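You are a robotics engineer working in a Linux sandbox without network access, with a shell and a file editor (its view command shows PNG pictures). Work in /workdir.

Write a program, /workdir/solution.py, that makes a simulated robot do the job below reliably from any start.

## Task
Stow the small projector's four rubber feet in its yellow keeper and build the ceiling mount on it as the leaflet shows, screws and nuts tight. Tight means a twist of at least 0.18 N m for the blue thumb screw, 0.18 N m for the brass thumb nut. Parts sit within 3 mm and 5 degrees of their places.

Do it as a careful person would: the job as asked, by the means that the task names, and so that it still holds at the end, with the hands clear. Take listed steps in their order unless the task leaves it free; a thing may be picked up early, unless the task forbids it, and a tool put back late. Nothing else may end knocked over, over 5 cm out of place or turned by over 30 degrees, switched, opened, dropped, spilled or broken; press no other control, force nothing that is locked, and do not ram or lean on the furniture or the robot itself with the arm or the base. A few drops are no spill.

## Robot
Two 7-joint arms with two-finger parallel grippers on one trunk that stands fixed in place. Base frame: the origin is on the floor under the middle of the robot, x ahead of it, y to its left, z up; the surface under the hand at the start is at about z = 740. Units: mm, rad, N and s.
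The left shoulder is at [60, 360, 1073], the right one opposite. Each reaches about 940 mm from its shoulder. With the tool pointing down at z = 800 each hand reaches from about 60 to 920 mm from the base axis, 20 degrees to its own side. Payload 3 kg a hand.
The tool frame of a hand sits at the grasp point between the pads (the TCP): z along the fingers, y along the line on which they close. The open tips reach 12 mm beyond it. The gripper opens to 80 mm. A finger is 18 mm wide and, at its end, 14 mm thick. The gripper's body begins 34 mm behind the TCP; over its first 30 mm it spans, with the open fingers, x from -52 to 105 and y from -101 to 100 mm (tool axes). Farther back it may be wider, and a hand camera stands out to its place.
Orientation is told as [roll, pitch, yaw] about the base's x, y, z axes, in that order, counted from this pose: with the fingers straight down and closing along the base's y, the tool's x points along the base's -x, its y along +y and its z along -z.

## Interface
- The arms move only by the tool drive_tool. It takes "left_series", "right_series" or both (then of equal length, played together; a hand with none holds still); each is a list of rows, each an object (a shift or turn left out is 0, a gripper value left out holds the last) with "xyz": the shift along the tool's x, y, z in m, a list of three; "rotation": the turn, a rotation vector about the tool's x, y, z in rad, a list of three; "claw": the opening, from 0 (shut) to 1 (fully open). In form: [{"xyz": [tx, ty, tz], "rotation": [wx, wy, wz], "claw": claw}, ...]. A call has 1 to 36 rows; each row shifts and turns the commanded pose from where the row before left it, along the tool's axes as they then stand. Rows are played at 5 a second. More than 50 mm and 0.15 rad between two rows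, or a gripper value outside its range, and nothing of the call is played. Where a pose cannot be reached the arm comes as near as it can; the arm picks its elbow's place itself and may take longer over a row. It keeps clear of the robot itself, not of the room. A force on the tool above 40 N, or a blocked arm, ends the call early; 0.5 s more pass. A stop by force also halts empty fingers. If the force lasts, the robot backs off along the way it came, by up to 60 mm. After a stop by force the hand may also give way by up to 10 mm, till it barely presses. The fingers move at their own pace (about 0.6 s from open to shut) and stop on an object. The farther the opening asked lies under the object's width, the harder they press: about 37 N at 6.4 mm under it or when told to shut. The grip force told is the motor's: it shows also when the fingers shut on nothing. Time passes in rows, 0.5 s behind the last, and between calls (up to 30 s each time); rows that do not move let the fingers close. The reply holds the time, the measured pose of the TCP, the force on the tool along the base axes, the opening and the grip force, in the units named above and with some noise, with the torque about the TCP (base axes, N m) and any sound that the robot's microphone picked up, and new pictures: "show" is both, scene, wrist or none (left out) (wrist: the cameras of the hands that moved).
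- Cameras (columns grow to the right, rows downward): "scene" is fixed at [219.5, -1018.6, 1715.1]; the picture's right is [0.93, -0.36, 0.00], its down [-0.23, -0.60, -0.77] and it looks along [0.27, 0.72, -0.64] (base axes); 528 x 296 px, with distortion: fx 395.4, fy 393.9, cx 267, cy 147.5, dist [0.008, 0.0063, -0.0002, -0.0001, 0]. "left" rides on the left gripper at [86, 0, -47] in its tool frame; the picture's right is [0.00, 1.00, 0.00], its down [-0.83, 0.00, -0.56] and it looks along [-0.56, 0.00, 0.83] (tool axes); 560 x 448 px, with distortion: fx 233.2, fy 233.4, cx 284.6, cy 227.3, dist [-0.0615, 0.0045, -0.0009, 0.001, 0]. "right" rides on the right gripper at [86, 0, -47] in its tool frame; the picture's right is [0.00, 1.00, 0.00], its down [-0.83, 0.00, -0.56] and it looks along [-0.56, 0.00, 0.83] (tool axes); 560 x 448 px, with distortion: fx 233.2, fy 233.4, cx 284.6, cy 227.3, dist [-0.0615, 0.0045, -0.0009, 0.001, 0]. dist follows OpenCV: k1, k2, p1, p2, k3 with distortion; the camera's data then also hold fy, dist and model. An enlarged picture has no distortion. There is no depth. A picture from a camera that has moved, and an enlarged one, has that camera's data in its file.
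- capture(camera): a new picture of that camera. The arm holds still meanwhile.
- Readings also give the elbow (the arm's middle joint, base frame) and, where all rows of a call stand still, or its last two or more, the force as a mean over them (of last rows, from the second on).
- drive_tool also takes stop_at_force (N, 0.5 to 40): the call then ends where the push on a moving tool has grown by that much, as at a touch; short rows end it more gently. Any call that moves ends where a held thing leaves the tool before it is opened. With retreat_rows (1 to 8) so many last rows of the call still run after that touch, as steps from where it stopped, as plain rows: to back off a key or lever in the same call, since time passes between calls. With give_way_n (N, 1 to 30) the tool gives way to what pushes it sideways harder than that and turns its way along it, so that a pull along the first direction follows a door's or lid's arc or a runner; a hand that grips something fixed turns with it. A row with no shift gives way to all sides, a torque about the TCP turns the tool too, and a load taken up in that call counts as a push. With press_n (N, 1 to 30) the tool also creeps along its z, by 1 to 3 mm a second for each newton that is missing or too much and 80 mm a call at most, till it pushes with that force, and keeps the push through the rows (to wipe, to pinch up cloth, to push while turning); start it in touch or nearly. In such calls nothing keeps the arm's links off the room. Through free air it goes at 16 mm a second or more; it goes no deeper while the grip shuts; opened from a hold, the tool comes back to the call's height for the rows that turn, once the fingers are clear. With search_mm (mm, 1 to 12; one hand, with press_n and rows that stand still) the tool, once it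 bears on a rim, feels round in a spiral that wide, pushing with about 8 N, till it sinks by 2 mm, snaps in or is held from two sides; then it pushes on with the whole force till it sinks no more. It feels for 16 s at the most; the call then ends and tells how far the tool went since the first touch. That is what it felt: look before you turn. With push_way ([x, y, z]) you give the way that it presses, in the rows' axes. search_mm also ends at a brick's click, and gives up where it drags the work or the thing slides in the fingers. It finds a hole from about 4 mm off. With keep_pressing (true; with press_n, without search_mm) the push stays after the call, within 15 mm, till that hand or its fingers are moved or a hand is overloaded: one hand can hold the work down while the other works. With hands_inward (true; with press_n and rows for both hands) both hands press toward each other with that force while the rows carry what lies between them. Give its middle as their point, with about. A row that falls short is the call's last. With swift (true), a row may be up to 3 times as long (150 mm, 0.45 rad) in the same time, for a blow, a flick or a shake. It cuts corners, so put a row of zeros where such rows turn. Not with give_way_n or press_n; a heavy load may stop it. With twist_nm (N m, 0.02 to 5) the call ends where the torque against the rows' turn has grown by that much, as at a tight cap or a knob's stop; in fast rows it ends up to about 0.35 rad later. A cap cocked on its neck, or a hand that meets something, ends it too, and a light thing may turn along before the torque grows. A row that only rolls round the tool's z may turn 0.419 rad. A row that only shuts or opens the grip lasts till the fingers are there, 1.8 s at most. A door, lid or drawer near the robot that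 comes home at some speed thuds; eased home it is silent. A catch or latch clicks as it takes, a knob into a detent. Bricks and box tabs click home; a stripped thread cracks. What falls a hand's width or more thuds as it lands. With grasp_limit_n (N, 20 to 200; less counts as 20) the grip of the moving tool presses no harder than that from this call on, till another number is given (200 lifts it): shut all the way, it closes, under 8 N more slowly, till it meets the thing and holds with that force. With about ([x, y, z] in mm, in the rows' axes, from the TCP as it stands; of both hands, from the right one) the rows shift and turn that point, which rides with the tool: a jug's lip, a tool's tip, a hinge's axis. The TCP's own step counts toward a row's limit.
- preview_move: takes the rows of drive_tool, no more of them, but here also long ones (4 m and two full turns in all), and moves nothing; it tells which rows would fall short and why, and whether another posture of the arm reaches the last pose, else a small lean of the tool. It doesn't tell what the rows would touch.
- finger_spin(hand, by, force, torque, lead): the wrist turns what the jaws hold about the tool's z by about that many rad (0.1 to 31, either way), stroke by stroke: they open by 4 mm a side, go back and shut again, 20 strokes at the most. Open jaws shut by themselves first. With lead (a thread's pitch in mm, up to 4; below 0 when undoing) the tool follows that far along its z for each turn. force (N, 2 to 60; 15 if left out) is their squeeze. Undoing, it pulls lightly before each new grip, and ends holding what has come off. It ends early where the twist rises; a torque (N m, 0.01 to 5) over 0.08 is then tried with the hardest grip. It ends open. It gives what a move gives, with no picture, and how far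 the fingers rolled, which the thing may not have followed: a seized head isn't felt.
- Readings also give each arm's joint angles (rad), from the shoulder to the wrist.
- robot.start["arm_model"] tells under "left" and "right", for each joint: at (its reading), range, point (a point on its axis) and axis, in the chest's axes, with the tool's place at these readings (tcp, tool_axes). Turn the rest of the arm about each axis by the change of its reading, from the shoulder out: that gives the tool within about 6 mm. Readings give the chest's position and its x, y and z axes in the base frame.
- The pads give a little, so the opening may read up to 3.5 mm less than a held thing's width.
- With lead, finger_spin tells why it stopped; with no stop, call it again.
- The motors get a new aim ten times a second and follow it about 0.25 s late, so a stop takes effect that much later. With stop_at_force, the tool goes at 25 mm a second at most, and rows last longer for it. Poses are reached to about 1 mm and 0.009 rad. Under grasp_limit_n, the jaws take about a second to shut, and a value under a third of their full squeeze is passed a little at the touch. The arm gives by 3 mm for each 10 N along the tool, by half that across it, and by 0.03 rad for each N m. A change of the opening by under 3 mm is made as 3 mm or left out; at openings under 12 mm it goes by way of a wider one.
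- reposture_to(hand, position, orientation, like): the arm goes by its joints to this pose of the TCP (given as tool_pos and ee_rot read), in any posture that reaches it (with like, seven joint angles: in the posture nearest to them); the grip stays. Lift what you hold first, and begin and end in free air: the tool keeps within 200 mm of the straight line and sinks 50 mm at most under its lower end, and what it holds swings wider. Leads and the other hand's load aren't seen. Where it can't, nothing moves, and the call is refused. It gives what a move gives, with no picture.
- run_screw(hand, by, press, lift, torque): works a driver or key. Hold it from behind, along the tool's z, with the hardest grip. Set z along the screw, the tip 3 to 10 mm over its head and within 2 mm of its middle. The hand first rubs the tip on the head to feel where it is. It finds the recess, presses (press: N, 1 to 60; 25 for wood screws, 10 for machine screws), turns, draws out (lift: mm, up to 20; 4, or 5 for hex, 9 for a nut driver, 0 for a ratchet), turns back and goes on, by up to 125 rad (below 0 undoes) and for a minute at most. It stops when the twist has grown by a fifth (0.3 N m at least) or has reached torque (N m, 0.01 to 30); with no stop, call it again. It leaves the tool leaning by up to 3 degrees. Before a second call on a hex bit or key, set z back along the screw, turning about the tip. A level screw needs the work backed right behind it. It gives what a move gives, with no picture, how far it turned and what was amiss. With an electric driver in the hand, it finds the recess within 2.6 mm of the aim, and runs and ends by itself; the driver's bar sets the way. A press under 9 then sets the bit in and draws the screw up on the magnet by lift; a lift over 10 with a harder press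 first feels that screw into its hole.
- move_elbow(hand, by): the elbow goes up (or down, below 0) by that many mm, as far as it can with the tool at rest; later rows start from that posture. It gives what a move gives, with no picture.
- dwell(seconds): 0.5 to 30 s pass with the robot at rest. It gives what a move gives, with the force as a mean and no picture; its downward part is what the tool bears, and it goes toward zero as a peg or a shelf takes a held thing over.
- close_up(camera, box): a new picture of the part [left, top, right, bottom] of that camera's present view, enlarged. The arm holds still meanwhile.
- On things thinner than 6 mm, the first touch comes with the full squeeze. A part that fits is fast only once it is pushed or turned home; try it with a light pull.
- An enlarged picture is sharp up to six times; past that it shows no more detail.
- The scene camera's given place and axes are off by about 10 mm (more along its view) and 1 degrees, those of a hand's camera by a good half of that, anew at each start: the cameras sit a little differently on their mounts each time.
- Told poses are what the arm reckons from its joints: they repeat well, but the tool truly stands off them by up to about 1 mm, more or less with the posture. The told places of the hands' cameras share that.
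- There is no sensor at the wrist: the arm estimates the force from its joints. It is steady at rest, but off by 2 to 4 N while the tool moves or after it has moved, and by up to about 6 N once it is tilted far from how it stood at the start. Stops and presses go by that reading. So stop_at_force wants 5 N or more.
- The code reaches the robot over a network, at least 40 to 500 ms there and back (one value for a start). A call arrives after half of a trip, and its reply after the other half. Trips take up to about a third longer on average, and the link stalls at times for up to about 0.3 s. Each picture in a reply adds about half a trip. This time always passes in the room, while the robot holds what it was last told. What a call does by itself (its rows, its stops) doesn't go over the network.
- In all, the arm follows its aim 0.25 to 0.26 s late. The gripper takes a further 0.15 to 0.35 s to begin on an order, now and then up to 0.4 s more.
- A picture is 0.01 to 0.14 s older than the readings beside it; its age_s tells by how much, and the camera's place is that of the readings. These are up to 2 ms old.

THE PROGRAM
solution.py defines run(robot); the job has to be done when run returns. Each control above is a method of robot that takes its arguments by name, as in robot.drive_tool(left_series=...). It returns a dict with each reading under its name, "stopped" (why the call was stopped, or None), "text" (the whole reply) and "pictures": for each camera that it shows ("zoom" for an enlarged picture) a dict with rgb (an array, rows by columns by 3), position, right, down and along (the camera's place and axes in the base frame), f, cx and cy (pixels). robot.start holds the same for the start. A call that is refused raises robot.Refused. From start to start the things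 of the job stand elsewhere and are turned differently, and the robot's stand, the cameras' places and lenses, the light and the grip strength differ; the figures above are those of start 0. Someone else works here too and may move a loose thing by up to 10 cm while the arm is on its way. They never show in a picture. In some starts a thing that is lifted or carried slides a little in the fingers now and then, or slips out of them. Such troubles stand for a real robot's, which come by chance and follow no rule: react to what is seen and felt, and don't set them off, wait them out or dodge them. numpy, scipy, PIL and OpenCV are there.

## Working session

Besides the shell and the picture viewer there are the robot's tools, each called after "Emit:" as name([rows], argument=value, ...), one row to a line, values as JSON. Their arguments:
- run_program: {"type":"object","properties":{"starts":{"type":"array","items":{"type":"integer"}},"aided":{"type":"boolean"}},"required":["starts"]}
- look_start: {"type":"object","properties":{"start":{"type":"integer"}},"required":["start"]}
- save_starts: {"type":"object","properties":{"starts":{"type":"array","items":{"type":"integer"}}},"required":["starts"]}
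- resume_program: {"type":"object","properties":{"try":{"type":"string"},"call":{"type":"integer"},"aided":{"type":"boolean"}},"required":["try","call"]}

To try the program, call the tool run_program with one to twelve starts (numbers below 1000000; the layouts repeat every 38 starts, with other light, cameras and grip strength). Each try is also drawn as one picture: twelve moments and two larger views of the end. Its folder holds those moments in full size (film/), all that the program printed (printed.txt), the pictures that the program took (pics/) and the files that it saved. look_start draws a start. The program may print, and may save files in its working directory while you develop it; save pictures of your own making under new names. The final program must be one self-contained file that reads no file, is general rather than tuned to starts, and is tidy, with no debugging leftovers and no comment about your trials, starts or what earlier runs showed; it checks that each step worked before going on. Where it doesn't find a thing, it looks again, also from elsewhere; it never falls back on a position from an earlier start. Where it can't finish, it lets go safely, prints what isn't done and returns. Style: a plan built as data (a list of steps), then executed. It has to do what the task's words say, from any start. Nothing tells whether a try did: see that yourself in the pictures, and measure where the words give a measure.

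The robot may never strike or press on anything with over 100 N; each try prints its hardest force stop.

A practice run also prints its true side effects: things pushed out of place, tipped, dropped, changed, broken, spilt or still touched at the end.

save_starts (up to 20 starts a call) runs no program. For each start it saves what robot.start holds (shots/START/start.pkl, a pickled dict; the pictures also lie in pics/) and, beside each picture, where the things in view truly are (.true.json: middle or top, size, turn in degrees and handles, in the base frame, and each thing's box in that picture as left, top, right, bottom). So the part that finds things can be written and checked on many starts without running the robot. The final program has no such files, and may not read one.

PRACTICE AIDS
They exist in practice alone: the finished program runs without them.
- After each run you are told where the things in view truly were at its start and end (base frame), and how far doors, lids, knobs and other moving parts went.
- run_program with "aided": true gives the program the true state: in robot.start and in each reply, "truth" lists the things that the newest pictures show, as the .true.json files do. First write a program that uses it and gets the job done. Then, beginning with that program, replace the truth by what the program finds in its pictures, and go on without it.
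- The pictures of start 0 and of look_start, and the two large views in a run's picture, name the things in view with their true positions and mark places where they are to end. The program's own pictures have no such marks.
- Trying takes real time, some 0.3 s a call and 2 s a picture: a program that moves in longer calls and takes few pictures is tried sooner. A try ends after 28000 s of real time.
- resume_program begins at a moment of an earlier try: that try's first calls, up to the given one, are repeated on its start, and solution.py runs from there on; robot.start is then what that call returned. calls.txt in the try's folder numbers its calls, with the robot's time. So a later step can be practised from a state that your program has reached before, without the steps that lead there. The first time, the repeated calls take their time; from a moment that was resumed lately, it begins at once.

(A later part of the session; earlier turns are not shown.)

```bash
cd /workdir && cat src/c_vision.py src/d_arm.py src/e_hand.py
```

```text
# ------------------------------------------------------------------------------------------------ vision

Fit = namedtuple('Fit', 'pose support count information')


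# Each colour as the means and spreads of its hues (see below), counted from those of the table's wood.
COLOURS = [('wood', (0, 0, -0.05), (0.04, 0.07, 0.5)), ('wood', (-0.04, 0.09, -0.3), (0.03, 0.05, 0.3)),
           ('white', (-0.155, 0.285, 0.3), (0.035, 0.05, 0.28)), ('white', (-0.1, 0.2, 0.05), (0.035, 0.05, 0.3)),
           ('grey', (-0.22, 0.38, -0.2), (0.035, 0.04, 0.22)), ('dark', (-0.18, 0.38, -1.1), (0.07, 0.09, 0.35)),
           ('dark', (0, 0.05, -1.9), (0.1, 0.2, 0.35)), ('yellow', (0.08, -0.75, -0.2), (0.12, 0.3, 0.7)),
           ('blue', (-0.7, 1.1, -0.6), (0.25, 0.28, 0.6)), ('red', (1.0, 0.22, -0.9), (0.28, 0.16, 0.5))]
SHRINK = 3  # colours are judged in a picture this much smaller
SHAPE_DOUBT = 0.4  # a model's edges may be this far off the real ones
SIZE_DOUBT = 0.1  # a model may be this much too large or small, which makes it seem nearer or farther


def hues(rgb):
    """For each pixel the logarithms of red over green, of blue over green, and of green."""
    red, green, blue = np.moveaxis(np.log(rgb.astype(np.float32) + 4), -1, 0)
    return np.stack([red - green, blue - green, green], -1)


class View:
    """An undistorted picture with its camera's pose, the solids of the hand that took it and its hues of wood."""

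    def __init__(self, picture, pose, hand=Solids(), wood=0.0):
        self.rgb = np.ascontiguousarray(picture['rgb'])
        self.focal, self.centre = picture['f'], np.array([picture['cx'], picture['cy']])
        self.size = np.array(self.rgb.shape[1::-1])
        self.pose, self.hand, self.wood = pose, hand, wood
        self.cache = {}

    @property
    def eye(self):
        return self.pose[:3, 3]

    def project(self, points):
        local = (np.asarray(points, float) - self.eye) @ self.pose[:3, :3]
        return self.centre + self.focal * local[..., :2] / np.maximum(local[..., 2:], 1.0)

    def scale(self, point):
        """Pixels to the mm at a point."""
        return self.focal / max((point - self.eye) @ self.pose[:3, 2], 20.0)

    def inside(self, pixels, border=3):
        return ((pixels >= border) & (pixels <= self.size - 1 - border)).all(-1)

    def share(self, colour):
        """How likely each pixel of the small picture has a colour."""
        if 'colours' not in self.cache:
            small = cv2.resize(self.rgb, None, fx=1 / SHRINK, fy=1 / SHRINK, interpolation=cv2.INTER_AREA)
            found = hues(small) - self.wood
            odds = np.array([(1 + (((found - mean) / spread) ** 2).sum(-1) / 8) ** -5.5 / np.prod(spread) ** 0.5
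                             for _, mean, spread in COLOURS], np.float32)
            self.cache['colours'] = odds / (odds.sum(0) + 0.02)
        return self.cache['colours'][[name == colour for name, _, _ in COLOURS]].sum(0)

    def share_at(self, colour, points):
        """How likely each of some points in the room shows in a colour."""
        share = self.share(colour)
        columns, rows = np.clip(self.project(points) / SHRINK, 0, np.array(share.shape[::-1]) - 1).astype(int).T
        return share[rows, columns]

    def small_lens(self):
        """The matrix that takes a direction (base axes) to its pixel in the small picture."""
        x, y = self.centre - (SHRINK - 1) / 2
        return np.array([[self.focal, 0, x], [0, self.focal, y], [0, 0, SHRINK]]) @ self.pose[:3, :3].T

    def heights(self, solids):
        """For each pixel of the small picture, the height at which its ray meets the solids (0 where it doesn't)."""
        key = solids.poses.tobytes() + self.pose.tobytes()
        if key not in self.cache:
            found = np.zeros(self.share('wood').shape, np.float32)
            pixels = self.project(solids.hulls()) / SHRINK
            boxes = np.clip([pixels.min(1) - 3, pixels.max(1) + 4], 0, found.shape[::-1]).astype(int)
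            for k in np.flatnonzero((boxes[1] > boxes[0]).all(1)):
                rows, columns = np.mgrid[boxes[0, k, 1]:boxes[1, k, 1], boxes[0, k, 0]:boxes[1, k, 0]].reshape(2, -1)
                rays = unit(np.c_[columns, rows, np.ones(len(rows))] @ np.linalg.inv(self.small_lens()).T)
                length = Solids(solids.poses[k], solids.sizes[k]).hits(self.eye, self.eye + rays, -2.0)
                height = np.where(np.isfinite(length), self.eye[2] + np.minimum(length, 1e4) * rays[:, 2], 0)
                found[rows, columns] = np.maximum(found[rows, columns], height)
            self.cache[key] = found if found.any() else 0.0
        return self.cache[key]

    def contrast(self, pixels, normals, blur):
        """Relative colour step across the given normals (one for each row of pixels)."""
        if blur not in self.cache:
            image = self.rgb.astype(np.float32)
            light = cv2.GaussianBlur(image.mean(-1), (0, 0), 4 + 2 * blur) + 14
            smooth = cv2.GaussianBlur(image, (0, 0), blur)
            gx, gy = (cv2.Sobel(smooth, -1, *d, scale=np.hypot(blur, 0.9) * 2.5 / 8) for d in ((1, 0), (0, 1)))
            self.cache[blur] = np.dstack([(gx * gx - gy * gy).mean(-1), 2 * (gx * gy).mean(-1)]) / light[..., None] ** 2
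        tensor = cv2.remap(self.cache[blur], pixels.astype(np.float32), None, cv2.INTER_LINEAR)
        nx, ny = normals[:, :1], normals[:, 1:]
        return np.sqrt(np.maximum(tensor[..., 0] * (nx * nx - ny * ny) + tensor[..., 1] * 2 * nx * ny, 0))

    def edges(self, shape, pose, blockers, most=450):
        """The model's edge points and tangents (model frame) that this picture can show."""
        points, tangents = shape.facing(apply(inverse(pose), self.eye))
        world = apply(pose, points)
        keep = np.flatnonzero(self.inside(self.project(world), 5))
        if len(keep) > most:
            keep = keep[np.linspace(0, len(keep) - 1, most).astype(int)]
        if len(keep):
            middle = world[keep].mean(0)
            span = np.linalg.norm(world[keep] - middle, axis=1).max()
            others = blockers + self.hand
            line = middle + np.linspace(0, 1, 24)[:, None] * (self.eye - middle)
            close = others.distances(line).min(1) < span + 12
            others = Solids(others.poses[close], others.sizes[close])
            keep = keep[(shape.solids.moved(pose) + others).hits(self.eye, world[keep]) > 0.999]
        return points[keep], tangents[keep]

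    def normals(self, points, tangents):
        pixels = self.project(points)
        way = unit(self.project(points + 0.05 * tangents) - pixels)
        return pixels, np.c_[-way[:, 1], way[:, 0]]

    def match(self, pixels, normals, reach):
        """The likeliest edge within reach (pixels) along each normal: its offset and a weight."""
        offsets = np.arange(-int(reach) - 2, int(reach) + 3)
        line = pixels[:, None] + offsets[:, None] * normals[:, None]
        aside = 2.0 * normals[:, None, ::-1] * [-1, 1]
        profile = sum(self.contrast(line + k * aside, normals, 1.0) for k in (-1, 0, 1)) / 3
        left, mid, right = profile[:, :-2], profile[:, 1:-1], profile[:, 2:]
        firm = np.clip(mid - 0.02, 0, None) / (mid + 0.09) * ((mid >= left) & (mid > right))
        k = (firm * np.exp(-0.5 * (offsets[1:-1] / (0.8 * reach)) ** 2)).argmax(1)
        left, mid, right, firm = (a[np.arange(len(k)), k] for a in (left, mid, right, firm))
        return offsets[1:-1][k] + np.clip(0.5 * (right - left) / (2 * mid - left - right + 1e-9), -0.5, 0.5), firm

    def best_shift(self, pixels, normals, reach):
        """The shift of a whole set of edge points, up to reach (pixels), that covers the most edges."""
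        best, step = np.zeros(2), max(reach / 12, 1.0)
        pixels, normals = pixels[::1 + len(pixels) // 200], normals[::1 + len(pixels) // 200]
        steps = np.arange(-np.ceil(reach / step), np.ceil(reach / step) + 1) * step
        shifts = np.stack(np.meshgrid(steps, steps), -1).reshape(-1, 2)
        step_up = self.contrast(pixels[:, None] + shifts, normals, 1.0 if step < 1.6 else 2.5)
        score = (step_up / (step_up + 0.12)).mean(0) * (1 - 0.08 * dot(shifts, shifts) / reach ** 2)
        return best + shifts[score.argmax()]


def evidence(found):
    """Ranks fits of one thing in the same views: edges that show count for it, those that don't against it."""
    return found.count * (found.support - 0.3) if found.support > 0.3 else found.support - 0.3


def pixel_rates(view, points, centre):
    """How the pixels of points move with a shift of the body and a turn of it about centre (n x 2 x 6)."""
    axes = view.pose[:3, :3]
    local = (points - view.eye) @ axes
    by_shift = (axes.T[:2] - (local[:, :2] / local[:, 2:])[:, :, None] * axes[:, 2]) * view.focal / local[:, 2:, None]
    return np.dstack([by_shift, np.cross((points - centre)[:, None], by_shift)])


def fit(shape, pose, views, spread, blockers=Solids(), search=0.0, reach=1.5, play=0.25, axes=np.eye(3)):
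    """Fit a model's pose to the edges in some views.

    spread: how far (mm and rad, along and about the axes) the truth may be from the given pose; search: the radius in mm
    of a first search for the whole outline; reach: the radius of the search for each edge; play: how far
    the views may disagree in mm.
    """
    first = pose
    pivot = apply(inverse(pose), np.mean([apply(pose, shape.solids.poses[:, :3, 3].mean(0))], axis=0))
    basis = np.kron(np.eye(2), axes)
    prior = basis @ np.diag(1 / np.asarray(spread, float) ** 2) @ basis.T

    def moved(pose, twist):
        centre = apply(pose, pivot)
        return frame(centre) @ from_twist(twist) @ frame(-centre) @ pose

    if search:
        matrix, pull = prior[:3, :3] * 0.25, np.zeros(3)
        for view in views:
            points, tangents = view.edges(shape, pose, blockers)
            if len(points) > 12:
                world = apply(pose, points)
                scale = view.scale(world.mean(0))
                found = view.best_shift(*view.normals(world, tangents @ pose[:3, :3].T), search * scale)
                rate = pixel_rates(view, world.mean(0)[None], world.mean(0))[0, :, :3]
                weight = 1 / (1 + 0.3 * scale) ** 2
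                matrix, pull = matrix + weight * rate.T @ rate, pull + weight * rate.T @ found
        pose = frame(np.linalg.solve(matrix, pull)) @ pose

    drift = np.zeros((len(views), 3))
    size = 6 + drift.size
    for stage, share in enumerate((1.0, 0.7, 0.45, 0.25, 0.1, 0.0)):
        if stage in (0, 2, 4):
            seen = [view.edges(shape, frame(d) @ pose, blockers) for view, d in zip(views, drift)]
        centre = apply(pose, pivot)
        rates, offsets, weights, widths = [], [], [], []
        held = np.eye(size) / play ** 2
        held[:6, :6] = prior
        for k, (view, (points, tangents)) in enumerate(zip(views, seen)):
            if len(points) > 5:
                world = apply(pose, points) + drift[k]
                pixels, normals = view.normals(world, tangents @ pose[:3, :3].T)
                width = max(max(reach * share, SHAPE_DOUBT) * view.scale(world.mean(0)), 2.0 + 1.5 * share)
                offset, weight = view.match(pixels, normals, width)
                rate, own = np.zeros((len(world), size)), slice(6 + 3 * k, 9 + 3 * k)
                rate[:, :6] = np.einsum('ni,nij->nj', normals, pixel_rates(view, world, centre))
                rate[:, own] = rate[:, :3]
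                deep = (world.mean(0) - view.eye) * SIZE_DOUBT / (np.linalg.norm(world.std(0)) + 1)
                held[own, own] = np.linalg.inv(play ** 2 * np.eye(3) + np.outer(deep, deep))
                rates.append(rate), offsets.append(offset), weights.append(weight)
                widths.append(np.full(len(world), width))
        if not rates:
            return Fit(first, 0.0, 0, prior)
        rates, offsets, weights, widths = (np.concatenate(a) for a in (rates, offsets, weights, widths))
        gone = np.r_[centre - apply(first, pivot), to_twist(pose @ inverse(first))[3:], drift.ravel()]
        step = np.zeros(size)
        for soft in (0.6, 0.45, 0.35, 0.3):
            trust = weights / (1 + ((offsets - rates @ step) / (soft * widths)) ** 2) ** 2 / (1 + (widths / 3) ** 2)
            matrix = rates.T @ (rates * trust[:, None]) + held
            step = np.linalg.solve(matrix, rates.T @ (trust * offsets) - held @ gone)
        pose, drift = moved(pose, step[:6]), drift + step[6:].reshape(-1, 3)
    support = np.mean(np.minimum(weights / 0.5, 1) * np.exp(-0.5 * ((offsets - rates @ step) / (0.55 * widths)) ** 2))
    return Fit(pose, support, len(offsets), np.linalg.inv(np.linalg.inv(matrix)[:6, :6]))


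def calibrate(shape, pose, views):
    """Shift the cameras of one hand's views on their mount till all agree on a level model.

    Returns the shift of the camera, the model's pose and how many of the views bear them out.
    """
    told, first = [view.pose for view in views], pose
    doubt = np.diag([0.2] * 3 + [0.001] * 3) ** 2
    spread = np.array([8, 8, 8, 0.01, 0.01, 0.01, 20, 20, 8, 0.002, 0.002, 0.1])
    x = np.zeros(12)
    for search, reach, slack in ((16, 3.0, 15), (4, 2.0, 5), (0, 1.0, 2)):
        fits = [fit(shape, pose, [view], np.array([1, 1, 1, 0.002, 0.002, 0.004]) * slack, Solids(), search, reach, 0.01)
                for view in views]
        middle = shape.solids.poses[:, :3, 3].mean(0)
        seen = [(camera, inverse(view.pose) @ found.pose,
                 found.support ** 2 * np.linalg.inv(np.linalg.cholesky(np.linalg.inv(found.information) + doubt)))
                for camera, view, found in zip(told, views, fits)]

        def errors(x):
            model = first @ from_twist(x[6:])
            found = [camera @ from_twist(x[:6]) @ local for camera, local, _ in seen]
            gaps = [np.r_[apply(each, middle) - apply(model, middle), to_twist(each @ inverse(model))[3:]] for each in found]
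            return np.concatenate([weight @ gap for (_, _, weight), gap in zip(seen, gaps)] + [x / spread])

        for loss in ('soft_l1', 'cauchy'):
            x = least_squares(errors, x, x_scale=spread, loss=loss, f_scale=2.0).x
        pose = first @ from_twist(x[6:])
        for view, camera in zip(views, told):
            view.pose = camera @ from_twist(x[:6])
    agreed = np.linalg.norm(errors(x)[:-12].reshape(-1, 6), axis=1) < 5
    return from_twist(x[:6]), pose, sum(agreed & np.array([found.support > 0.55 for found in fits]))
# -------------------------------------------------------------------------------------------- kinematics

def spin(axis, angle, v):
    c, s = np.cos(angle)[..., None], np.sin(angle)[..., None]
    return v * c + np.cross(axis, v) * s + axis * (v @ axis)[..., None] * (1 - c)


def angle_about(axis, a, b):
    return np.arctan2(np.cross(a, b) @ axis, dot(a, b) - (a @ axis) * (b @ axis))


def two_turns(first, second, p, q):
    """Both pairs of angles about two square axes that take p to q (second, then first); NaN where none does."""
    a, b = q @ first, p @ second
    rest = dot(p, p) - a * a - b * b
    rest = np.sqrt(np.where(rest >= 0, rest, np.nan)) * np.reshape([1, -1], (2,) + (1,) * rest.ndim)
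    middle = a[..., None] * first + b[..., None] * second + rest[..., None] * np.cross(first, second)
    return angle_about(first, middle, q), angle_about(second, p, middle)


class Arm:
    """A seven-joint arm whose first three axes meet in the shoulder and whose fifth and sixth in the wrist."""

    def __init__(self, model, chest):
        self.zero = np.array(model['at'])
        self.low, self.high = np.array(model['range']).T
        self.points, self.axes = apply(chest, model['point']), unit(model['axis']) @ chest[:3, :3].T
        self.tool_at_zero = chest @ frame(model['tcp'], np.array(model['tool_axes']).T)
        self.shoulder, self.elbow, self.wrist = self.points[[1, 3, 5]]
        self.easy = np.array([0, 0.3, 0, 1.8, 0, 1.1, (self.low[6] + self.high[6]) / 2])

    def links(self, joints):
        """How each link has moved from the model's posture."""
        poses = [np.eye(4)]
        for k, (point, axis) in enumerate(zip(self.points, self.axes)):
            axes = rotation(axis, joints[..., k] - self.zero[k])
            poses.append(poses[-1] @ frame(point - axes @ point, axes))
        return poses[1:]

    def tool(self, joints):
        return self.links(joints)[6] @ self.tool_at_zero

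    def balls(self, joints):
        """Spheres round the forearm and the wrist (postures x spheres x 4)."""
        links = self.links(joints)
        groups = [(3, [self.elbow + share * (self.wrist - self.elbow) for share in (0, 0.25, 0.5, 0.75)], 85),
                  (4, [self.wrist + side * self.axes[5] for side in (-80, -40, 0, 40, 80)], 60)]
        found = [(np.array(points) @ np.swapaxes(links[k][:, :3, :3], 1, 2) + links[k][:, None, :3, 3], radius)
                 for k, points, radius in groups]
        return np.hstack([np.dstack([points, np.full(points.shape[:2], radius)]) for points, radius in found])

    def strain(self, joints):
        """A cost that grows towards the joints' limits and the stretched elbow; infinite beyond them."""
        room = np.minimum(joints - self.low, self.high - joints)
        room[..., 3] = np.minimum(room[..., 3], joints[..., 3] - 0.78)
        cost = (12 * np.maximum(0.45 - room, 0) ** 2 + [.1, .05, .15, .03, .12, .03, .05] * (joints - self.easy) ** 2).sum(-1)
        return np.where((room > 0.06).all(-1), cost, np.inf)

    def postures(self, poses, near=None, pull=0.0):
        """The easiest posture for each tool pose (pull weighs the way from the near one) and its cost."""
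        e, s, w = self.axes, self.shoulder, self.wrist
        moves = poses @ inverse(self.tool_at_zero)
        last = np.linspace(self.low[6] + 0.1, self.high[6] - 0.1, np.clip(10000 // (len(poses) + 1), 56, 560)) - self.zero[6]
        shoulder = ((s - moves[:, :3, 3])[:, None] @ moves[:, :3, :3])
        shoulder = spin(e[6], last, shoulder - self.points[6]) + self.points[6] - w
        upper, fore = s - self.elbow, w - self.elbow
        bend = (upper @ upper + fore @ fore - dot(shoulder, shoulder)) / (2 * np.linalg.norm(upper) * np.linalg.norm(fore))
        fourth = wrap(angle_about(e[3], fore, -upper) + np.pi - np.arccos(np.where(np.abs(bend) < 1, bend, np.nan)))
        fifth, sixth = two_turns(e[4], e[5], shoulder, spin(e[3], -fourth, upper) - fore)
        outer = self.in_range(np.stack(np.broadcast_arrays(fourth, fifth, sixth, last), -1), 3)
        valid = ((outer > self.low[3:]) & (outer < self.high[3:])).all(-1)
        which, outer = np.nonzero(valid)[1], outer[valid]
        seen = []
        for v in e[2], e[1]:
            for k in range(3, 7):
                v = spin(e[k], self.zero[k] - outer[:, k - 3], v)
            seen.append((moves[which, :3, :3] @ v[..., None])[..., 0])
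        first, second = two_turns(e[0], e[1], np.broadcast_to(e[2], seen[0].shape), seen[0])
        third = angle_about(e[2], e[1], spin(e[1], -second, spin(e[0], -first, seen[1])))
        inner = self.in_range(np.stack([first, second, third], -1), 0).reshape(-1, 3)
        joints, which = np.c_[inner, np.vstack([outer, outer])], np.r_[which, which]
        cost = self.strain(joints) + (pull * ((joints - near) ** 2).sum(-1) if pull else 0)
        order = np.argsort(-np.nan_to_num(cost, nan=np.inf, posinf=np.inf))
        best, costs = np.tile(self.easy, (len(poses), 1)), np.full(len(poses), np.inf)
        order = order[np.isfinite(cost[order])]
        best[which[order]], costs[which[order]] = joints[order], cost[order]
        return best, costs

    def posture(self, pose):
        return self.postures(pose[None])[0][0]

    def in_range(self, changes, first):
        span = slice(first, first + changes.shape[-1])
        middle = (self.low[span] + self.high[span]) / 2
        return middle + wrap(self.zero[span] + changes - middle)


# ------------------------------------------------------------------------------------------------- hands

class Setback(Exception):
    """A step did not go as planned and has to be thought over."""

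    thing = None  # what has to be looked for anew


class Blocked(Setback):
    """No clear way was found; nothing has moved."""


class Lost(Setback):
    """A thing is not where it was thought to be."""

    def __init__(self, thing, text='is not seen where it should be'):
        super().__init__(f'the {thing.kind.name} {text}')
        self.thing = thing


def camera_pose(picture):
    left, _, right = np.linalg.svd(np.array([picture['right'], picture['down'], picture['along']]).T)
    return frame(picture['position'], left @ right)


class Hand:
    """One arm with its gripper and camera."""

    def __init__(self, robot, side, readings):
        self.robot, self.side, self.readings = robot, side, readings
        self.arm = Arm(readings['arm_model'][side], frame(readings['chest position'], np.array(readings['chest axes']).T))
        picture = readings['pictures'][side]
        self.mount = inverse(self.pose) @ camera_pose(picture)
        self.wide = View(picture, np.eye(4))
        self.bulge = picture['dist'][0]
        found = hues(picture['rgb']).reshape(-1, 3)
        self.wood = np.median(found[(found[:, 0] - found[:, 1] > 0.45) & (found[:, 2] > 3.9)], 0)
        self.aim = self.pose  # where the next rows are taken to start
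        self.load = self.grip = self.hold = None  # the thing in the jaws, how it was taken and its pose in the tool
        outward = 1 if side == 'left' else -1
        self.home = self.arm.posture(frame([380, 470 * outward, 1100], DOWN))

    def reading(self, name):
        return np.array(self.readings[f'{self.side}_{name}'], float)

    @property
    def pose(self):
        return frame(self.reading('tool_pos'), Rotation.from_euler('xyz', self.reading('ee_rot')).as_matrix() @ DOWN)

    @property
    def joints(self):
        return self.reading('joint angles')

    @property
    def gap(self):
        return float(self.reading('finger_gap'))

    @property
    def empty(self):
        return self.gap < 1.2

    @property
    def fits(self):
        """Whether the shut jaws are as wide as the grip should make them."""
        return abs(self.gap - self.grip.width + 1) < 3.5

    @property
    def askew(self):
        return bool(self.load) and not self.fits

    def call(self, control, **arguments):
        try:
            reply = getattr(self.robot, control)(**arguments)
        except self.robot.Refused as refusal:
            raise Blocked(f'{control} was refused: {refusal}') from None
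        self.readings.update(reply)
        if control == 'reposture_to' or reply.get('stopped') or 'press_n' in arguments:
            self.aim = self.pose
        if self.load:
            self.load.pose = self.pose @ self.hold
        return reply

    def play(self, rows, **options):
        """Play rows; tells why they were stopped, if they were."""
        for k in range(0, len(rows), 36):
            stopped = self.call('drive_tool', **{f'{self.side}_series': rows[k:k + 36]}, **options)['stopped']
            if stopped:
                return stopped

    def move(self, *poses, step=40.0, rest=0, **options):
        """Go through the poses in straight lines, step mm to the row, then stand still for some rows."""
        rows, here = [], between(self.aim, self.pose, 0.6)
        for pose in poses:
            first = here
            distance, angle = apart(first, pose)
            count = max(1, int(np.ceil(max(distance / step, angle / 0.13))))
            for k in range(1, count + 1):
                there = between(first, pose, k / count)
                twist, here = to_twist(inverse(here) @ there), there
                rows.append({'xyz': (twist[:3] / 1000).tolist(), 'rotation': twist[3:].tolist()})
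        self.aim = here
        stopped = self.play(rows + [{'xyz': [0, 0, 0]}] * rest, **options)
        if apart(self.aim, self.pose)[0] > 6:
            self.aim = self.pose
            return stopped or 'it fell short'
        return stopped

    def reposture(self, joints):
        pose = self.arm.tool(joints)
        angles = Rotation.from_matrix(pose[:3, :3] @ DOWN).as_euler('xyz')
        stopped = self.call('reposture_to', hand=self.side, position=pose[:3, 3].tolist(), orientation=angles.tolist(),
                            like=joints.tolist())['stopped']
        if stopped:
            raise Setback(f'the {self.side} arm was stopped: {stopped}')

    def jaws(self, gap, **options):
        self.play([{'claw': float(np.clip(gap / 80, 0, 1))}], **options)

    def press(self, way, force, **options):
        """Creep along a direction until the tool pushes with a force."""
        self.play([{'xyz': [0, 0, 0]}] * 8, press_n=force, push_way=(way @ self.pose[:3, :3]).tolist(), **options)

    def roll(self, thing, angle, shut, feed=0.0):
        """Shut the jaws on a thing or open them, roll about z and feed along it; gives the twist read at the end."""
        count = int(np.ceil(abs(angle) / 0.419))
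        jaws = [{'claw': 0 if shut else self.grip.opening / 80}] * (shut != self.fits)
        if self.play(jaws + [{'xyz': [0, 0, feed / count / 1000], 'rotation': [0, 0, angle / count]}] * count) or shut != self.fits:
            raise Lost(thing, 'could not be turned')
        self.aim = self.aim @ shift(z=feed) @ turn(Z, angle)
        return -self.reading('ft_torque') @ self.pose[:3, 2]

    def zoom(self, box):
        picture = self.call('close_up', camera=self.side, box=[int(round(v)) for v in box])['pictures']['zoom']
        return View(picture, self.pose @ self.mount, hand_solids(self.gap).moved(self.pose), self.wood)

    def panorama(self):
        """Enlarged views of all that the camera sees beyond the fingers."""
        tile = self.wide.size / 3
        return [self.zoom(np.r_[corner * tile, (corner + 1) * tile]) for corner in np.indices((3, 2)).reshape(2, -1).T]

    def look(self, point, radius):
        """An enlarged view of a ball in the room, or None where the camera does not face it."""
        local, lens = apply(inverse(self.pose @ self.mount), point), self.wide
        slope = local[:2] / max(local[2], 1.0)
        middle = lens.centre + lens.focal * slope * (1 + self.bulge * min(slope @ slope, 3))
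        if not lens.inside(middle, 0):
            return None
        half = lens.size / 2 * np.clip(2 * radius * lens.focal / local[2] / lens.size[1], 1 / 6, 1)
        middle = np.clip(middle, half, lens.size - half)
        return self.zoom(np.r_[middle - half, middle + half])
```

```bash
cd /workdir && cat src/f_scene.py src/i_plan.py src/l_run.py src/j_scout.py
```

```text
# ------------------------------------------------------------------------------------------------- scene

Site = namedtuple('Site', 'pose way depth marks')  # where a thing goes, how it goes in and what has to be seen


class Thing:
    def __init__(self, kind, pose):
        self.kind, self.pose = kind, pose
        self.seat = None  # the seat that it has been put in
        self.aligned = False  # whether what it clamps there has been centred under it
        self.fast = False  # whether it has been pressed home or screwed tight there

    @property
    def solids(self):
        return self.kind.shape.solids.moved(self.pose)

    @property
    def middle(self):
        return apply(self.pose, self.kind.middle)

    def gap_to(self, other):
        return other.solids.distance(apply(self.pose, self.kind.balls[:, :3])).min()


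class Scene:
    """What is known of the things on the table."""

    def __init__(self, table):
        self.table = table
        self.things = []
        self.free = np.zeros((0, 3))  # points of the table that were seen bare, each with the bare radius round it
        self.outline = rectangle(2000, 2000)  # of the table, anticlockwise
        self.unknown = Solids()  # keeps the hands off what has not been found yet

    def all(self, kind):
        return [thing for thing in self.things if thing.kind is kind]

    def loose(self, kind=None):
        return [thing for thing in self.things if thing.kind.grips and not thing.seat and kind in (None, thing.kind)]

    @property
    def projector(self):
        return self.all(PROJECTOR)[0]

    def missing(self, kind):
        return STOCK[kind] - len(self.all(kind))

    def layer(self, height, near=200.0):
        """The room up to some height over the table, from some distance ahead of the robot on."""
        return block((near, -2000, self.table - 60), (2000, 2000, self.table + height))

    def level(self, pose):
        return frame(np.r_[pose[:2, 3], self.table], rotation(Z, heading(pose)))

    def solids(self, *but):
        return sum((thing.solids for thing in self.things if thing not in but), self.layer(0, -200))

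    def over_table(self, points, margin=0.0):
        inside = np.ones(len(points), bool)
        for corner, way in zip(self.outline, unit(np.roll(self.outline, -1, 0) - self.outline)):
            inside &= (points[:, :2] - corner) @ [-way[1], way[0]] > margin
        return inside

    def riders(self):
        """The things that stand on the projector."""
        local = [np.abs(apply(inverse(self.projector.pose), thing.middle) - [0, 0, 140]) for thing in self.things]
        return [thing for thing, place in zip(self.things, local)
                if (place < [130, 105, 60]).all() and thing.kind is not PROJECTOR]

    def assembly(self):
        """The projector with what has been built onto it, as one model."""
        shape = Shape().include(PROJECTOR.shape)
        for thing in self.things:
            if thing.seat:
                shape.include(thing.kind.shape, inverse(self.projector.pose) @ thing.pose)
        return shape

    def place(self, thing, pose):
        if thing.kind is PROJECTOR:
            for rider in self.riders():
                rider.pose = pose @ inverse(thing.pose) @ rider.pose
        thing.pose = pose

    @contextmanager
    def supposing(self, without, pose=None):
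        """For a while, leave out some things and have the projector at another pose."""
        things, poses = self.things, [thing.pose for thing in self.things]
        self.things = [thing for thing in things if thing not in without]
        self.place(self.projector, self.projector.pose if pose is None else pose)
        try:
            yield
        finally:
            self.things = things
            for thing, kept in zip(things, poses):
                thing.pose = kept

    def anchor(self, seat):
        """The thing that is in a seat (the projector for no seat)."""
        return next((thing for thing in self.things if thing.seat is seat), None) if seat else self.projector

    def site(self, seat):
        """Where a seat is now, going by the things that bear its marks."""
        base = self.projector.pose
        marks = np.array([apply(self.anchor(by).pose @ inverse(by.pose) if by and self.anchor(by) else base, point)
                          for by, point in seat.marks])
        planned = apply(base, [point for _, point in seat.marks])
        twist = angle_about(Z, planned[-1] - planned[0], marks[-1] - marks[0]) if len(marks) > 1 else 0.0
        change = frame(marks.mean(0)) @ turn(Z, twist) @ frame(-planned.mean(0)) @ base
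        return Site(change @ seat.pose, change[:3, :3] @ seat.way, seat.depth, marks)

    def sits(self, thing, seat):
        """Whether a thing is in a seat; one that is not fast yet may stand out by the tight stretch."""
        site, spare = self.site(seat), 0 if thing.fast else 1.3 * seat.tight
        off = thing.middle - apply(site.pose, thing.kind.middle)
        return (-3 < -off @ site.way < 2.2 + spare + seat.pitch and np.linalg.norm(np.cross(off, site.way)) < (4.0 if spare else 2.8)
                and twist_between(thing.kind, thing.pose, site.pose) < rad(20 if spare else 4.5))

    def intruders(self, seat):
        """The loose things that are in a seat or on the way into it."""
        site = self.site(seat)
        way_in = carried(frame(-np.outer(np.linspace(0, site.depth + 8, 8), site.way)) @ site.pose, seat.kind.balls)
        return [thing for thing in self.loose() if thing.solids.room(way_in, 2).min() < 2]


# -------------------------------------------------------------------------------------------------- plan

@dataclass(eq=False)
class Seat:
    """The place of one part, in the projector's frame."""
    name: str
    kind: Kind
    pose: np.ndarray
    marks: list  # what the part goes into or onto: each a seat (None for the projector itself) and a point
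    depth: float  # how far it goes in
    way: tuple = (0, 0, -1)
    tight: float = 0.0  # the last stretch of the depth, which takes pressing or, with a pitch, turning
    pitch: float = 0.0
    slack: float = 2.0  # how much earlier it may come to a stop
    slide: float = 0.0  # the stretch before the tight one that it slides by itself
    clamps: 'Seat' = None


Step = namedtuple('Step', 'action seat', defaults=[None])


def build_plan():
    feet = [Seat(f'rubber foot {k + 1} in the keeper', FOOT, shift(x, y, RING_FLOOR), [(None, (x, y, 88))], 5.8,
                 tight=3.0, slack=1.5) for k, (x, y) in enumerate(RINGS)]
    spacers = [Seat(f'spacer {k + 1} in its socket', SPACER, shift(x, y, SOCKET_FLOOR), [(None, (x, y, 94))], 5.0, slack=2.5)
               for k, (x, y) in enumerate(SOCKETS)]
    bores = [(spacer, (x, y, 107.5)) for spacer, (x, y) in zip(spacers, SOCKETS)]
    arms = [Seat(f'arm {k + 1} on its spacers', ARM, half @ shift(STUD_X, 0, ARM_TOP), bores[2 * k:2 * k + 2], 2.5, slack=1.5)
            for k, half in enumerate(HALVES)]
    screws = [Seat(f'thumb screw {k + 1} in its socket', SCREW, shift(x, y, ARM_TOP), [bores[k]], 21.5, tight=3.2, pitch=0.8,
                   slide=7.0, clamps=arms[k // 2]) for k, (x, y) in enumerate(SOCKETS)]
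    studs = [(arm, (x, 0, 120)) for arm, x in zip(arms, (STUD_X, -STUD_X))]
    disc = Seat('the disc on the studs', DISC, shift(z=DISC_TOP), studs, 15.5, slack=2.5)
    nuts = [Seat(f'thumb nut {k + 1} on its stud', NUT, shift(*stud[1][:2], DISC_TOP), [stud], 12.5, tight=6.0, pitch=1.0,
                 slack=3.5) for k, stud in enumerate(studs)]
    cheeks = [(disc, (0, y, DISC_TOP + PIN_HEIGHT)) for y in (-CHEEK, CHEEK)]
    post = Seat('the drop post in the clevis', POST, shift(z=DISC_TOP), cheeks, 45.5, slack=2.5)
    pin = Seat('the locking pin through the post', PIN, frame(cheeks[0][1], rotation(X, np.pi / 2)), cheeks, 46.0, (0, 1, 0))
    return ([Step('find_things'), Step('draw_near')]
            + [Step(action, foot) for foot in feet for action in ('place', 'press')]
            + [Step('gather')] + [Step('place', seat) for seat in spacers + arms + screws]
            + [Step(action, screw) for action in ('align', 'tighten') for screw in screws]
            + [Step('place', seat) for seat in [disc] + nuts]
            + [Step('tighten', nut) for nut in nuts]
            + [Step('place', post), Step('place', pin), Step('inspect')])


def run(robot):
    plan = build_plan()
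    worker = Worker(robot, [step.seat for step in plan if step.action == 'place'])
    try:
        worker.execute(plan)
    except Setback as setback:
        print(f'Giving up: {setback}.')
    worker.withdraw()
    for step in plan:
        if not worker.is_done(step):
            print('Not done:', step.action.replace('_', ' '), step.seat.name if step.seat else '')
# ------------------------------------------------------------------------------------------------- scout

TABLE = 740.0
TALL, LOW = 272.0, 110.0  # the heights of the leaflet and of all else on the table
STATIONS = [(470, 280, 0), (745, 200, 0), (745, 130, 180), (640, 330, -90), (610, 110, 70)]  # x, y outward, degrees

# How far a thing may be from where it is thought to be: along and about x, y and z.
LYING = (3, 3, 0.7, 0.03, 0.03, 0.05)
LEVEL = (1.5, 1.5, 0.5, 0.0005, 0.0005, 0.004)
SHOVED = (5, 5, 0.5, 0.0005, 0.0005, 0.05)
GOING_IN = (0.7, 0.7, 2.0, 0.03, 0.03, 0.03)
SEATED = (0.7, 0.7, 0.2, 0.0005, 0.0005, 0.004)
TILTED = (1.5, 1.5, 1.0, 0.015, 0.015, 0.015)
HELD = (0.8, 0.3, 1.2, 0.015, 0.025, 0.015)


class Scout:
    """Moves the hands about, finds the things on the table and keeps track of them."""

    def __init__(self, robot):
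        readings = dict(robot.start)
        self.hands = [Hand(robot, side, readings) for side in ('left', 'right')]
        self.scene = Scene(TABLE)
        self.planner = Planner(self.scene, self.hands)
        self.random = np.random.default_rng(0)

    # getting about

    def travel(self, hand, joints):
        """Park the other hand and go to a posture."""
        for other in self.hands:
            if other is not hand and np.abs(other.joints - other.home).max() > 0.5:
                self.follow_path(other, other.home)
        self.follow_path(hand, joints)

    def follow_path(self, hand, joints, tries=4):
        for way in self.planner.paths(hand, joints):
            start = hand.joints
            try:
                for posture in way:
                    hand.reposture(posture)
                return
            except Blocked:
                if np.abs(hand.joints - start).max() > 0.02:
                    if tries:
                        return self.follow_path(hand, joints, tries - 1)
                    break
        raise Blocked(f'the {hand.side} arm finds no clear path')

    def visit(self, hand, postures):
        """Yields at each of the postures that there is a clear path to."""
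        for joints in postures:
            try:
                self.travel(hand, joints)
            except Blocked:
                continue
            yield

    def tour(self, stray):
        """Views of the whole table, hand by hand, from stations that stray by some mm and degrees from the usual."""
        views = {}
        for hand, outward in zip(self.hands, (1, -1)):
            stations = (STATIONS + stray * self.random.uniform(-1, 1, (len(STATIONS), 3))) * [1, outward, outward]
            tools = frame(np.c_[stations[:, :2], np.full(len(stations), TABLE + 310)], rotation(Z, rad(stations[:, 2])) @ DOWN)
            postures, costs = hand.arm.postures(tools)
            postures = sorted(postures[np.isfinite(costs)], key=lambda joints: joints[6])
            views[hand] = [view for _ in self.visit(hand, postures) for view in hand.panorama()]
        return views

    def circle_round(self, point, radius, distances, count, hand=None):
        """Views of a ball from sides that are as unlike as can be, by the nearest empty hand if none is given."""
        hand = hand or min(self.hands, key=lambda each: np.linalg.norm(point - each.arm.shoulder) + 400 * bool(each.load))
        postures = self.planner.viewpoints(hand, point, distances, count, self.scene.layer(LOW))
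        views = []
        for _ in self.visit(hand, postures):
            hand.call('dwell', seconds=0.5)
            views.append(hand.look(point, radius))
        return [view for view in views if view]

    # finding

    def survey(self, stray):
        """Find the projector, calibrate both cameras on its keeper, then find all else."""
        scene = self.scene
        scene.things, scene.unknown = [], scene.layer(TALL)
        tour = self.tour(stray)
        views = sum(tour.values(), [])
        self.calibrate_on(find_projector(views, scene, self.random), tour)
        map_table(views, scene)
        scene.things += [Thing(FOOT, scene.projector.pose @ shift(x, y, SOCKET_FLOOR)) for x, y in SOCKETS]
        hints = {kind: self.collect(kind, views, REGION) for kind in STOCK}
        if not scene.missing(LEAFLET):
            scene.unknown = Solids()
        for kind in STOCK:
            self.search(kind, hints[kind], tours=1 if kind.grips else 0)
        scene.unknown = Solids()

    def calibrate_on(self, pose, tour):
        """Correct the cameras' mounts and the tour's views, given the projector's rough pose."""
        scene = self.scene
        behind = min(PROJECTOR.shape.solids.moved(pose).bounds()[1][:, 0].max(), 800)
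        scene.unknown = scene.layer(LOW) + scene.layer(TALL, behind)
        poses = []
        for hand in self.hands[::-1]:
            views = self.circle_round(apply(pose, KEEPER.middle), 85, (190, 320), 7, hand)
            correction, found, agreed = calibrate(KEEPER.shape, pose, views) if len(views) > 3 else (None, None, 0)
            if agreed < 4:
                raise Setback(f'the {hand.side} camera could not be calibrated')
            hand.mount = hand.mount @ correction
            for view in tour[hand]:
                view.pose = view.pose @ correction
            poses.append(found)
        if apart(*poses)[0] > 5:
            raise Setback('the hands do not agree on where the projector is')
        pose = between(*poses, 0.5)
        scene.table = pose[2, 3]
        scene.things = [Thing(PROJECTOR, scene.level(pose))]

    def collect(self, kind, views, region):
        """Add the missing things of a kind that the views show; gives the places where one may be but isn't sure."""
        scene, hints = self.scene, []
        if scene.missing(kind) and views:
            for merit, thing in find(kind, scene.missing(kind), views, scene, region, self.random):
                if merit > kind.proof and scene.missing(kind):
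                    scene.things.append(thing)
                else:
                    hints.append(thing.middle)
        return hints

    def look_about(self, kind, point, radius):
        """Take stock of what lies round a point; gives the places where a missing thing of a kind may be."""
        scene, radius = self.scene, radius + kind.radius
        views = self.circle_round(point, radius, (np.clip(2.2 * radius, 220, 340),), 4)
        near = [thing for thing in scene.things if thing.solids.distance(point[None])[0] < radius and not thing.seat
                and thing.kind not in (PROJECTOR, LEAFLET) and all(thing is not hand.load for hand in self.hands)]
        gone = [thing for thing in near if self.refit(thing, views, 5.0, LYING if thing.kind.grips else SHOVED) is False]
        scene.things = [thing for thing in scene.things if thing not in gone]
        for other in {thing.kind: None for thing in gone if thing.kind is not kind}:
            self.collect(other, views, point[:2] + [[-radius - other.radius], [radius + other.radius]])
        return self.collect(kind, views, point[:2] + [[-radius], [radius]])

    def search(self, kind, hints=(), tours=2):
        """Look closely at the hinted places, then all over the table, until nothing of a kind is missing."""
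        for left in range(tours, -1, -1):
            for point in hints[:3]:
                if self.scene.missing(kind):
                    self.look_about(kind, point, 40)
            if not self.scene.missing(kind) or not left:
                return
            hints = self.collect(kind, sum(self.tour(40).values(), []), REGION)

    def refind(self, thing):
        """Look for a thing that is no longer where it was thought to be; the projector may have taken it along."""
        scene = self.scene
        if thing is scene.projector or thing in scene.riders():
            if self.locate_projector() > 3 or thing is scene.projector:
                return
        if thing in scene.things:
            scene.things.remove(thing)
        floor = scene.table + (DECK if thing.gap_to(scene.projector) < 70 and thing.middle[2] > scene.table + DECK else 15)
        self.search(thing.kind, self.look_about(thing.kind, np.r_[thing.middle[:2], floor], 115))

    def locate_projector(self):
        """Find the projector anew, keeping off all places where it may be; tells how far it has gone."""
        scene, projector = self.scene, self.scene.projector
        before = projector.pose
        top = max(thing.solids.bounds()[1][:, 2].max() for thing in [projector] + scene.riders())
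        scene.unknown = cylinder(270, 0, top - scene.table, before)
        try:
            for again in (False, True, True):
                views = sum(self.tour(40).values(), []) if again else self.circle_round(projector.middle + 35 * Z, 210, (340,), 4)
                poses = []
                with suppress(Setback):
                    poses = find_projector(views, scene, self.random) @ frame(np.outer([0, -25, 25], X))
                if self.refit(projector, views, 14.0, SHOVED, poses):
                    return np.linalg.norm(apply(projector.pose, OUTPOSTS) - apply(before, OUTPOSTS), axis=1).max()
        finally:
            scene.unknown = Solids()
        raise Lost(projector, 'is not to be found')

    # measuring

    def refit(self, thing, views, search, spread, others=(), axes=np.eye(3)):
        """Measure a thing anew, near its pose or some other ones: True if it is there, False if not, None if unclear."""
        scene, views = self.scene, [view for view in views if view]
        shape, blockers = thing.kind.shape, scene.solids(thing)
        if thing is scene.projector:
            scene.place(thing, scene.level(thing.pose))
            shape, blockers = scene.assembly(), scene.solids(thing, *(part for part in scene.things if part.seat))

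        def sought(pose):
            for radius, reach in [(search, 5.0), (4.0, 2.5), (0.0, 1.0)] if search > 10 else [(search, 1.0)]:
                result = fit(shape, pose, views, spread, blockers, radius, reach, axes=axes)
                pose = result.pose
            return result

        found = fit(shape, thing.pose, views, spread, blockers, 0.0, 1.2, axes=axes)
        for poses, margin in (([thing.pose], 1.0), (others, 1.3)):
            if found.support < 0.75 and len(poses):
                best = max(map(sought, poses), key=evidence)
                found = best if evidence(best) > max(margin * evidence(found), evidence(found)) else found
        if found.count >= 15 and found.support >= thing.kind.proof - 0.12:
            scene.place(thing, found.pose)
            return True
        return False if found.count >= 40 and found.support < 0.3 else None

    def sight(self, hand, thing, search):
        if not self.refit(thing, [hand.look(thing.middle, thing.kind.radius + search)], search, LYING):
            raise Lost(thing)

    def measure_projector(self, hand, points):
        """Measure the projector as it is built so far, round some points on it; gives the close views of these."""
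        views = [hand.look(point, 26) for point in points]
        if not self.refit(self.scene.projector, views + [hand.look(np.mean(points, 0), 90)], 4.0, LEVEL):
            raise Lost(self.scene.projector)
        return views

    def measure_site(self, hand, seat):
        """Measure where a seat is, by the projector and by what shows of the things that bear its marks."""
        for view, (by, _) in zip(self.measure_projector(hand, self.scene.site(seat).marks), seat.marks):
            if by and self.scene.anchor(by):
                self.refit(self.scene.anchor(by), [view], 2.0, SEATED)
        return self.scene.site(seat)

    def measure_hold(self, hand):
        """Make sure that the load is still in the jaws, and measure how it lies there."""
        thing = hand.load
        if hand.empty:
            raise Lost(thing, 'has left the jaws')
        pivot = hand.pose @ shift(z=PAD_MIDDLE)
        swung = pivot @ turn(Y, rad([-8, 8, -18, 18, -30, 30])) @ inverse(pivot) @ thing.pose
        swung = [] if thing.kind.round and head_on(inverse(hand.hold)) else swung
        if self.refit(thing, [hand.look(thing.middle, thing.kind.radius + 6)], 4.0, HELD, swung, hand.pose[:3, :3]):
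            hand.hold = inverse(hand.pose) @ thing.pose

    def measure_seated(self, hand, thing, seat):
        """Look at a thing that has been put in a seat, and note whether it sits there."""
        site = self.measure_site(hand, seat)
        goal = min(site.pose @ thing.kind.turns, key=lambda pose: apart(pose, thing.pose)[1])
        thing.pose = goal @ shift(z=0 if thing.fast else seat.tight)
        views = [hand.look(thing.middle, thing.kind.radius + 8)]
        leaning = thing.pose @ SPINS[::4] @ turn(X, rad(13)) @ inverse(SPINS[::4]) if seat.tight else ()
        if not self.refit(thing, views, 5.0, GOING_IN, leaning, goal[:3, :3]):
            raise Lost(thing)
        thing.fast = thing.fast and self.scene.sits(thing, seat)
        if not self.scene.sits(thing, seat):
            thing.seat = None
            raise Lost(thing, 'does not sit in its place')
        thing.seat = seat
        if thing.fast or not seat.tight:
            thing.pose = goal
        if not seat.tight:
            self.refit(thing, views, 2.0, SEATED, axes=goal[:3, :3])

    def offset_under(self, hand, arm, screw):
        """How far an arm's hole lies beside the socket of a screw."""
        scene = self.scene
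        views = self.measure_projector(hand, [screw.pose[:3, 3]])
        socket, pose = scene.projector.pose @ screw.seat.pose, arm.pose
        hole = inverse(arm.seat.pose) @ screw.seat.pose
        found = max((fit(ARM.shape, pose, [view for view in views if view], TILTED, scene.solids(arm), search, 2.0)
                     for search in (0.0, 4.0)), key=evidence)
        return abs((inverse(socket) @ found.pose @ hole)[0, 3])
```

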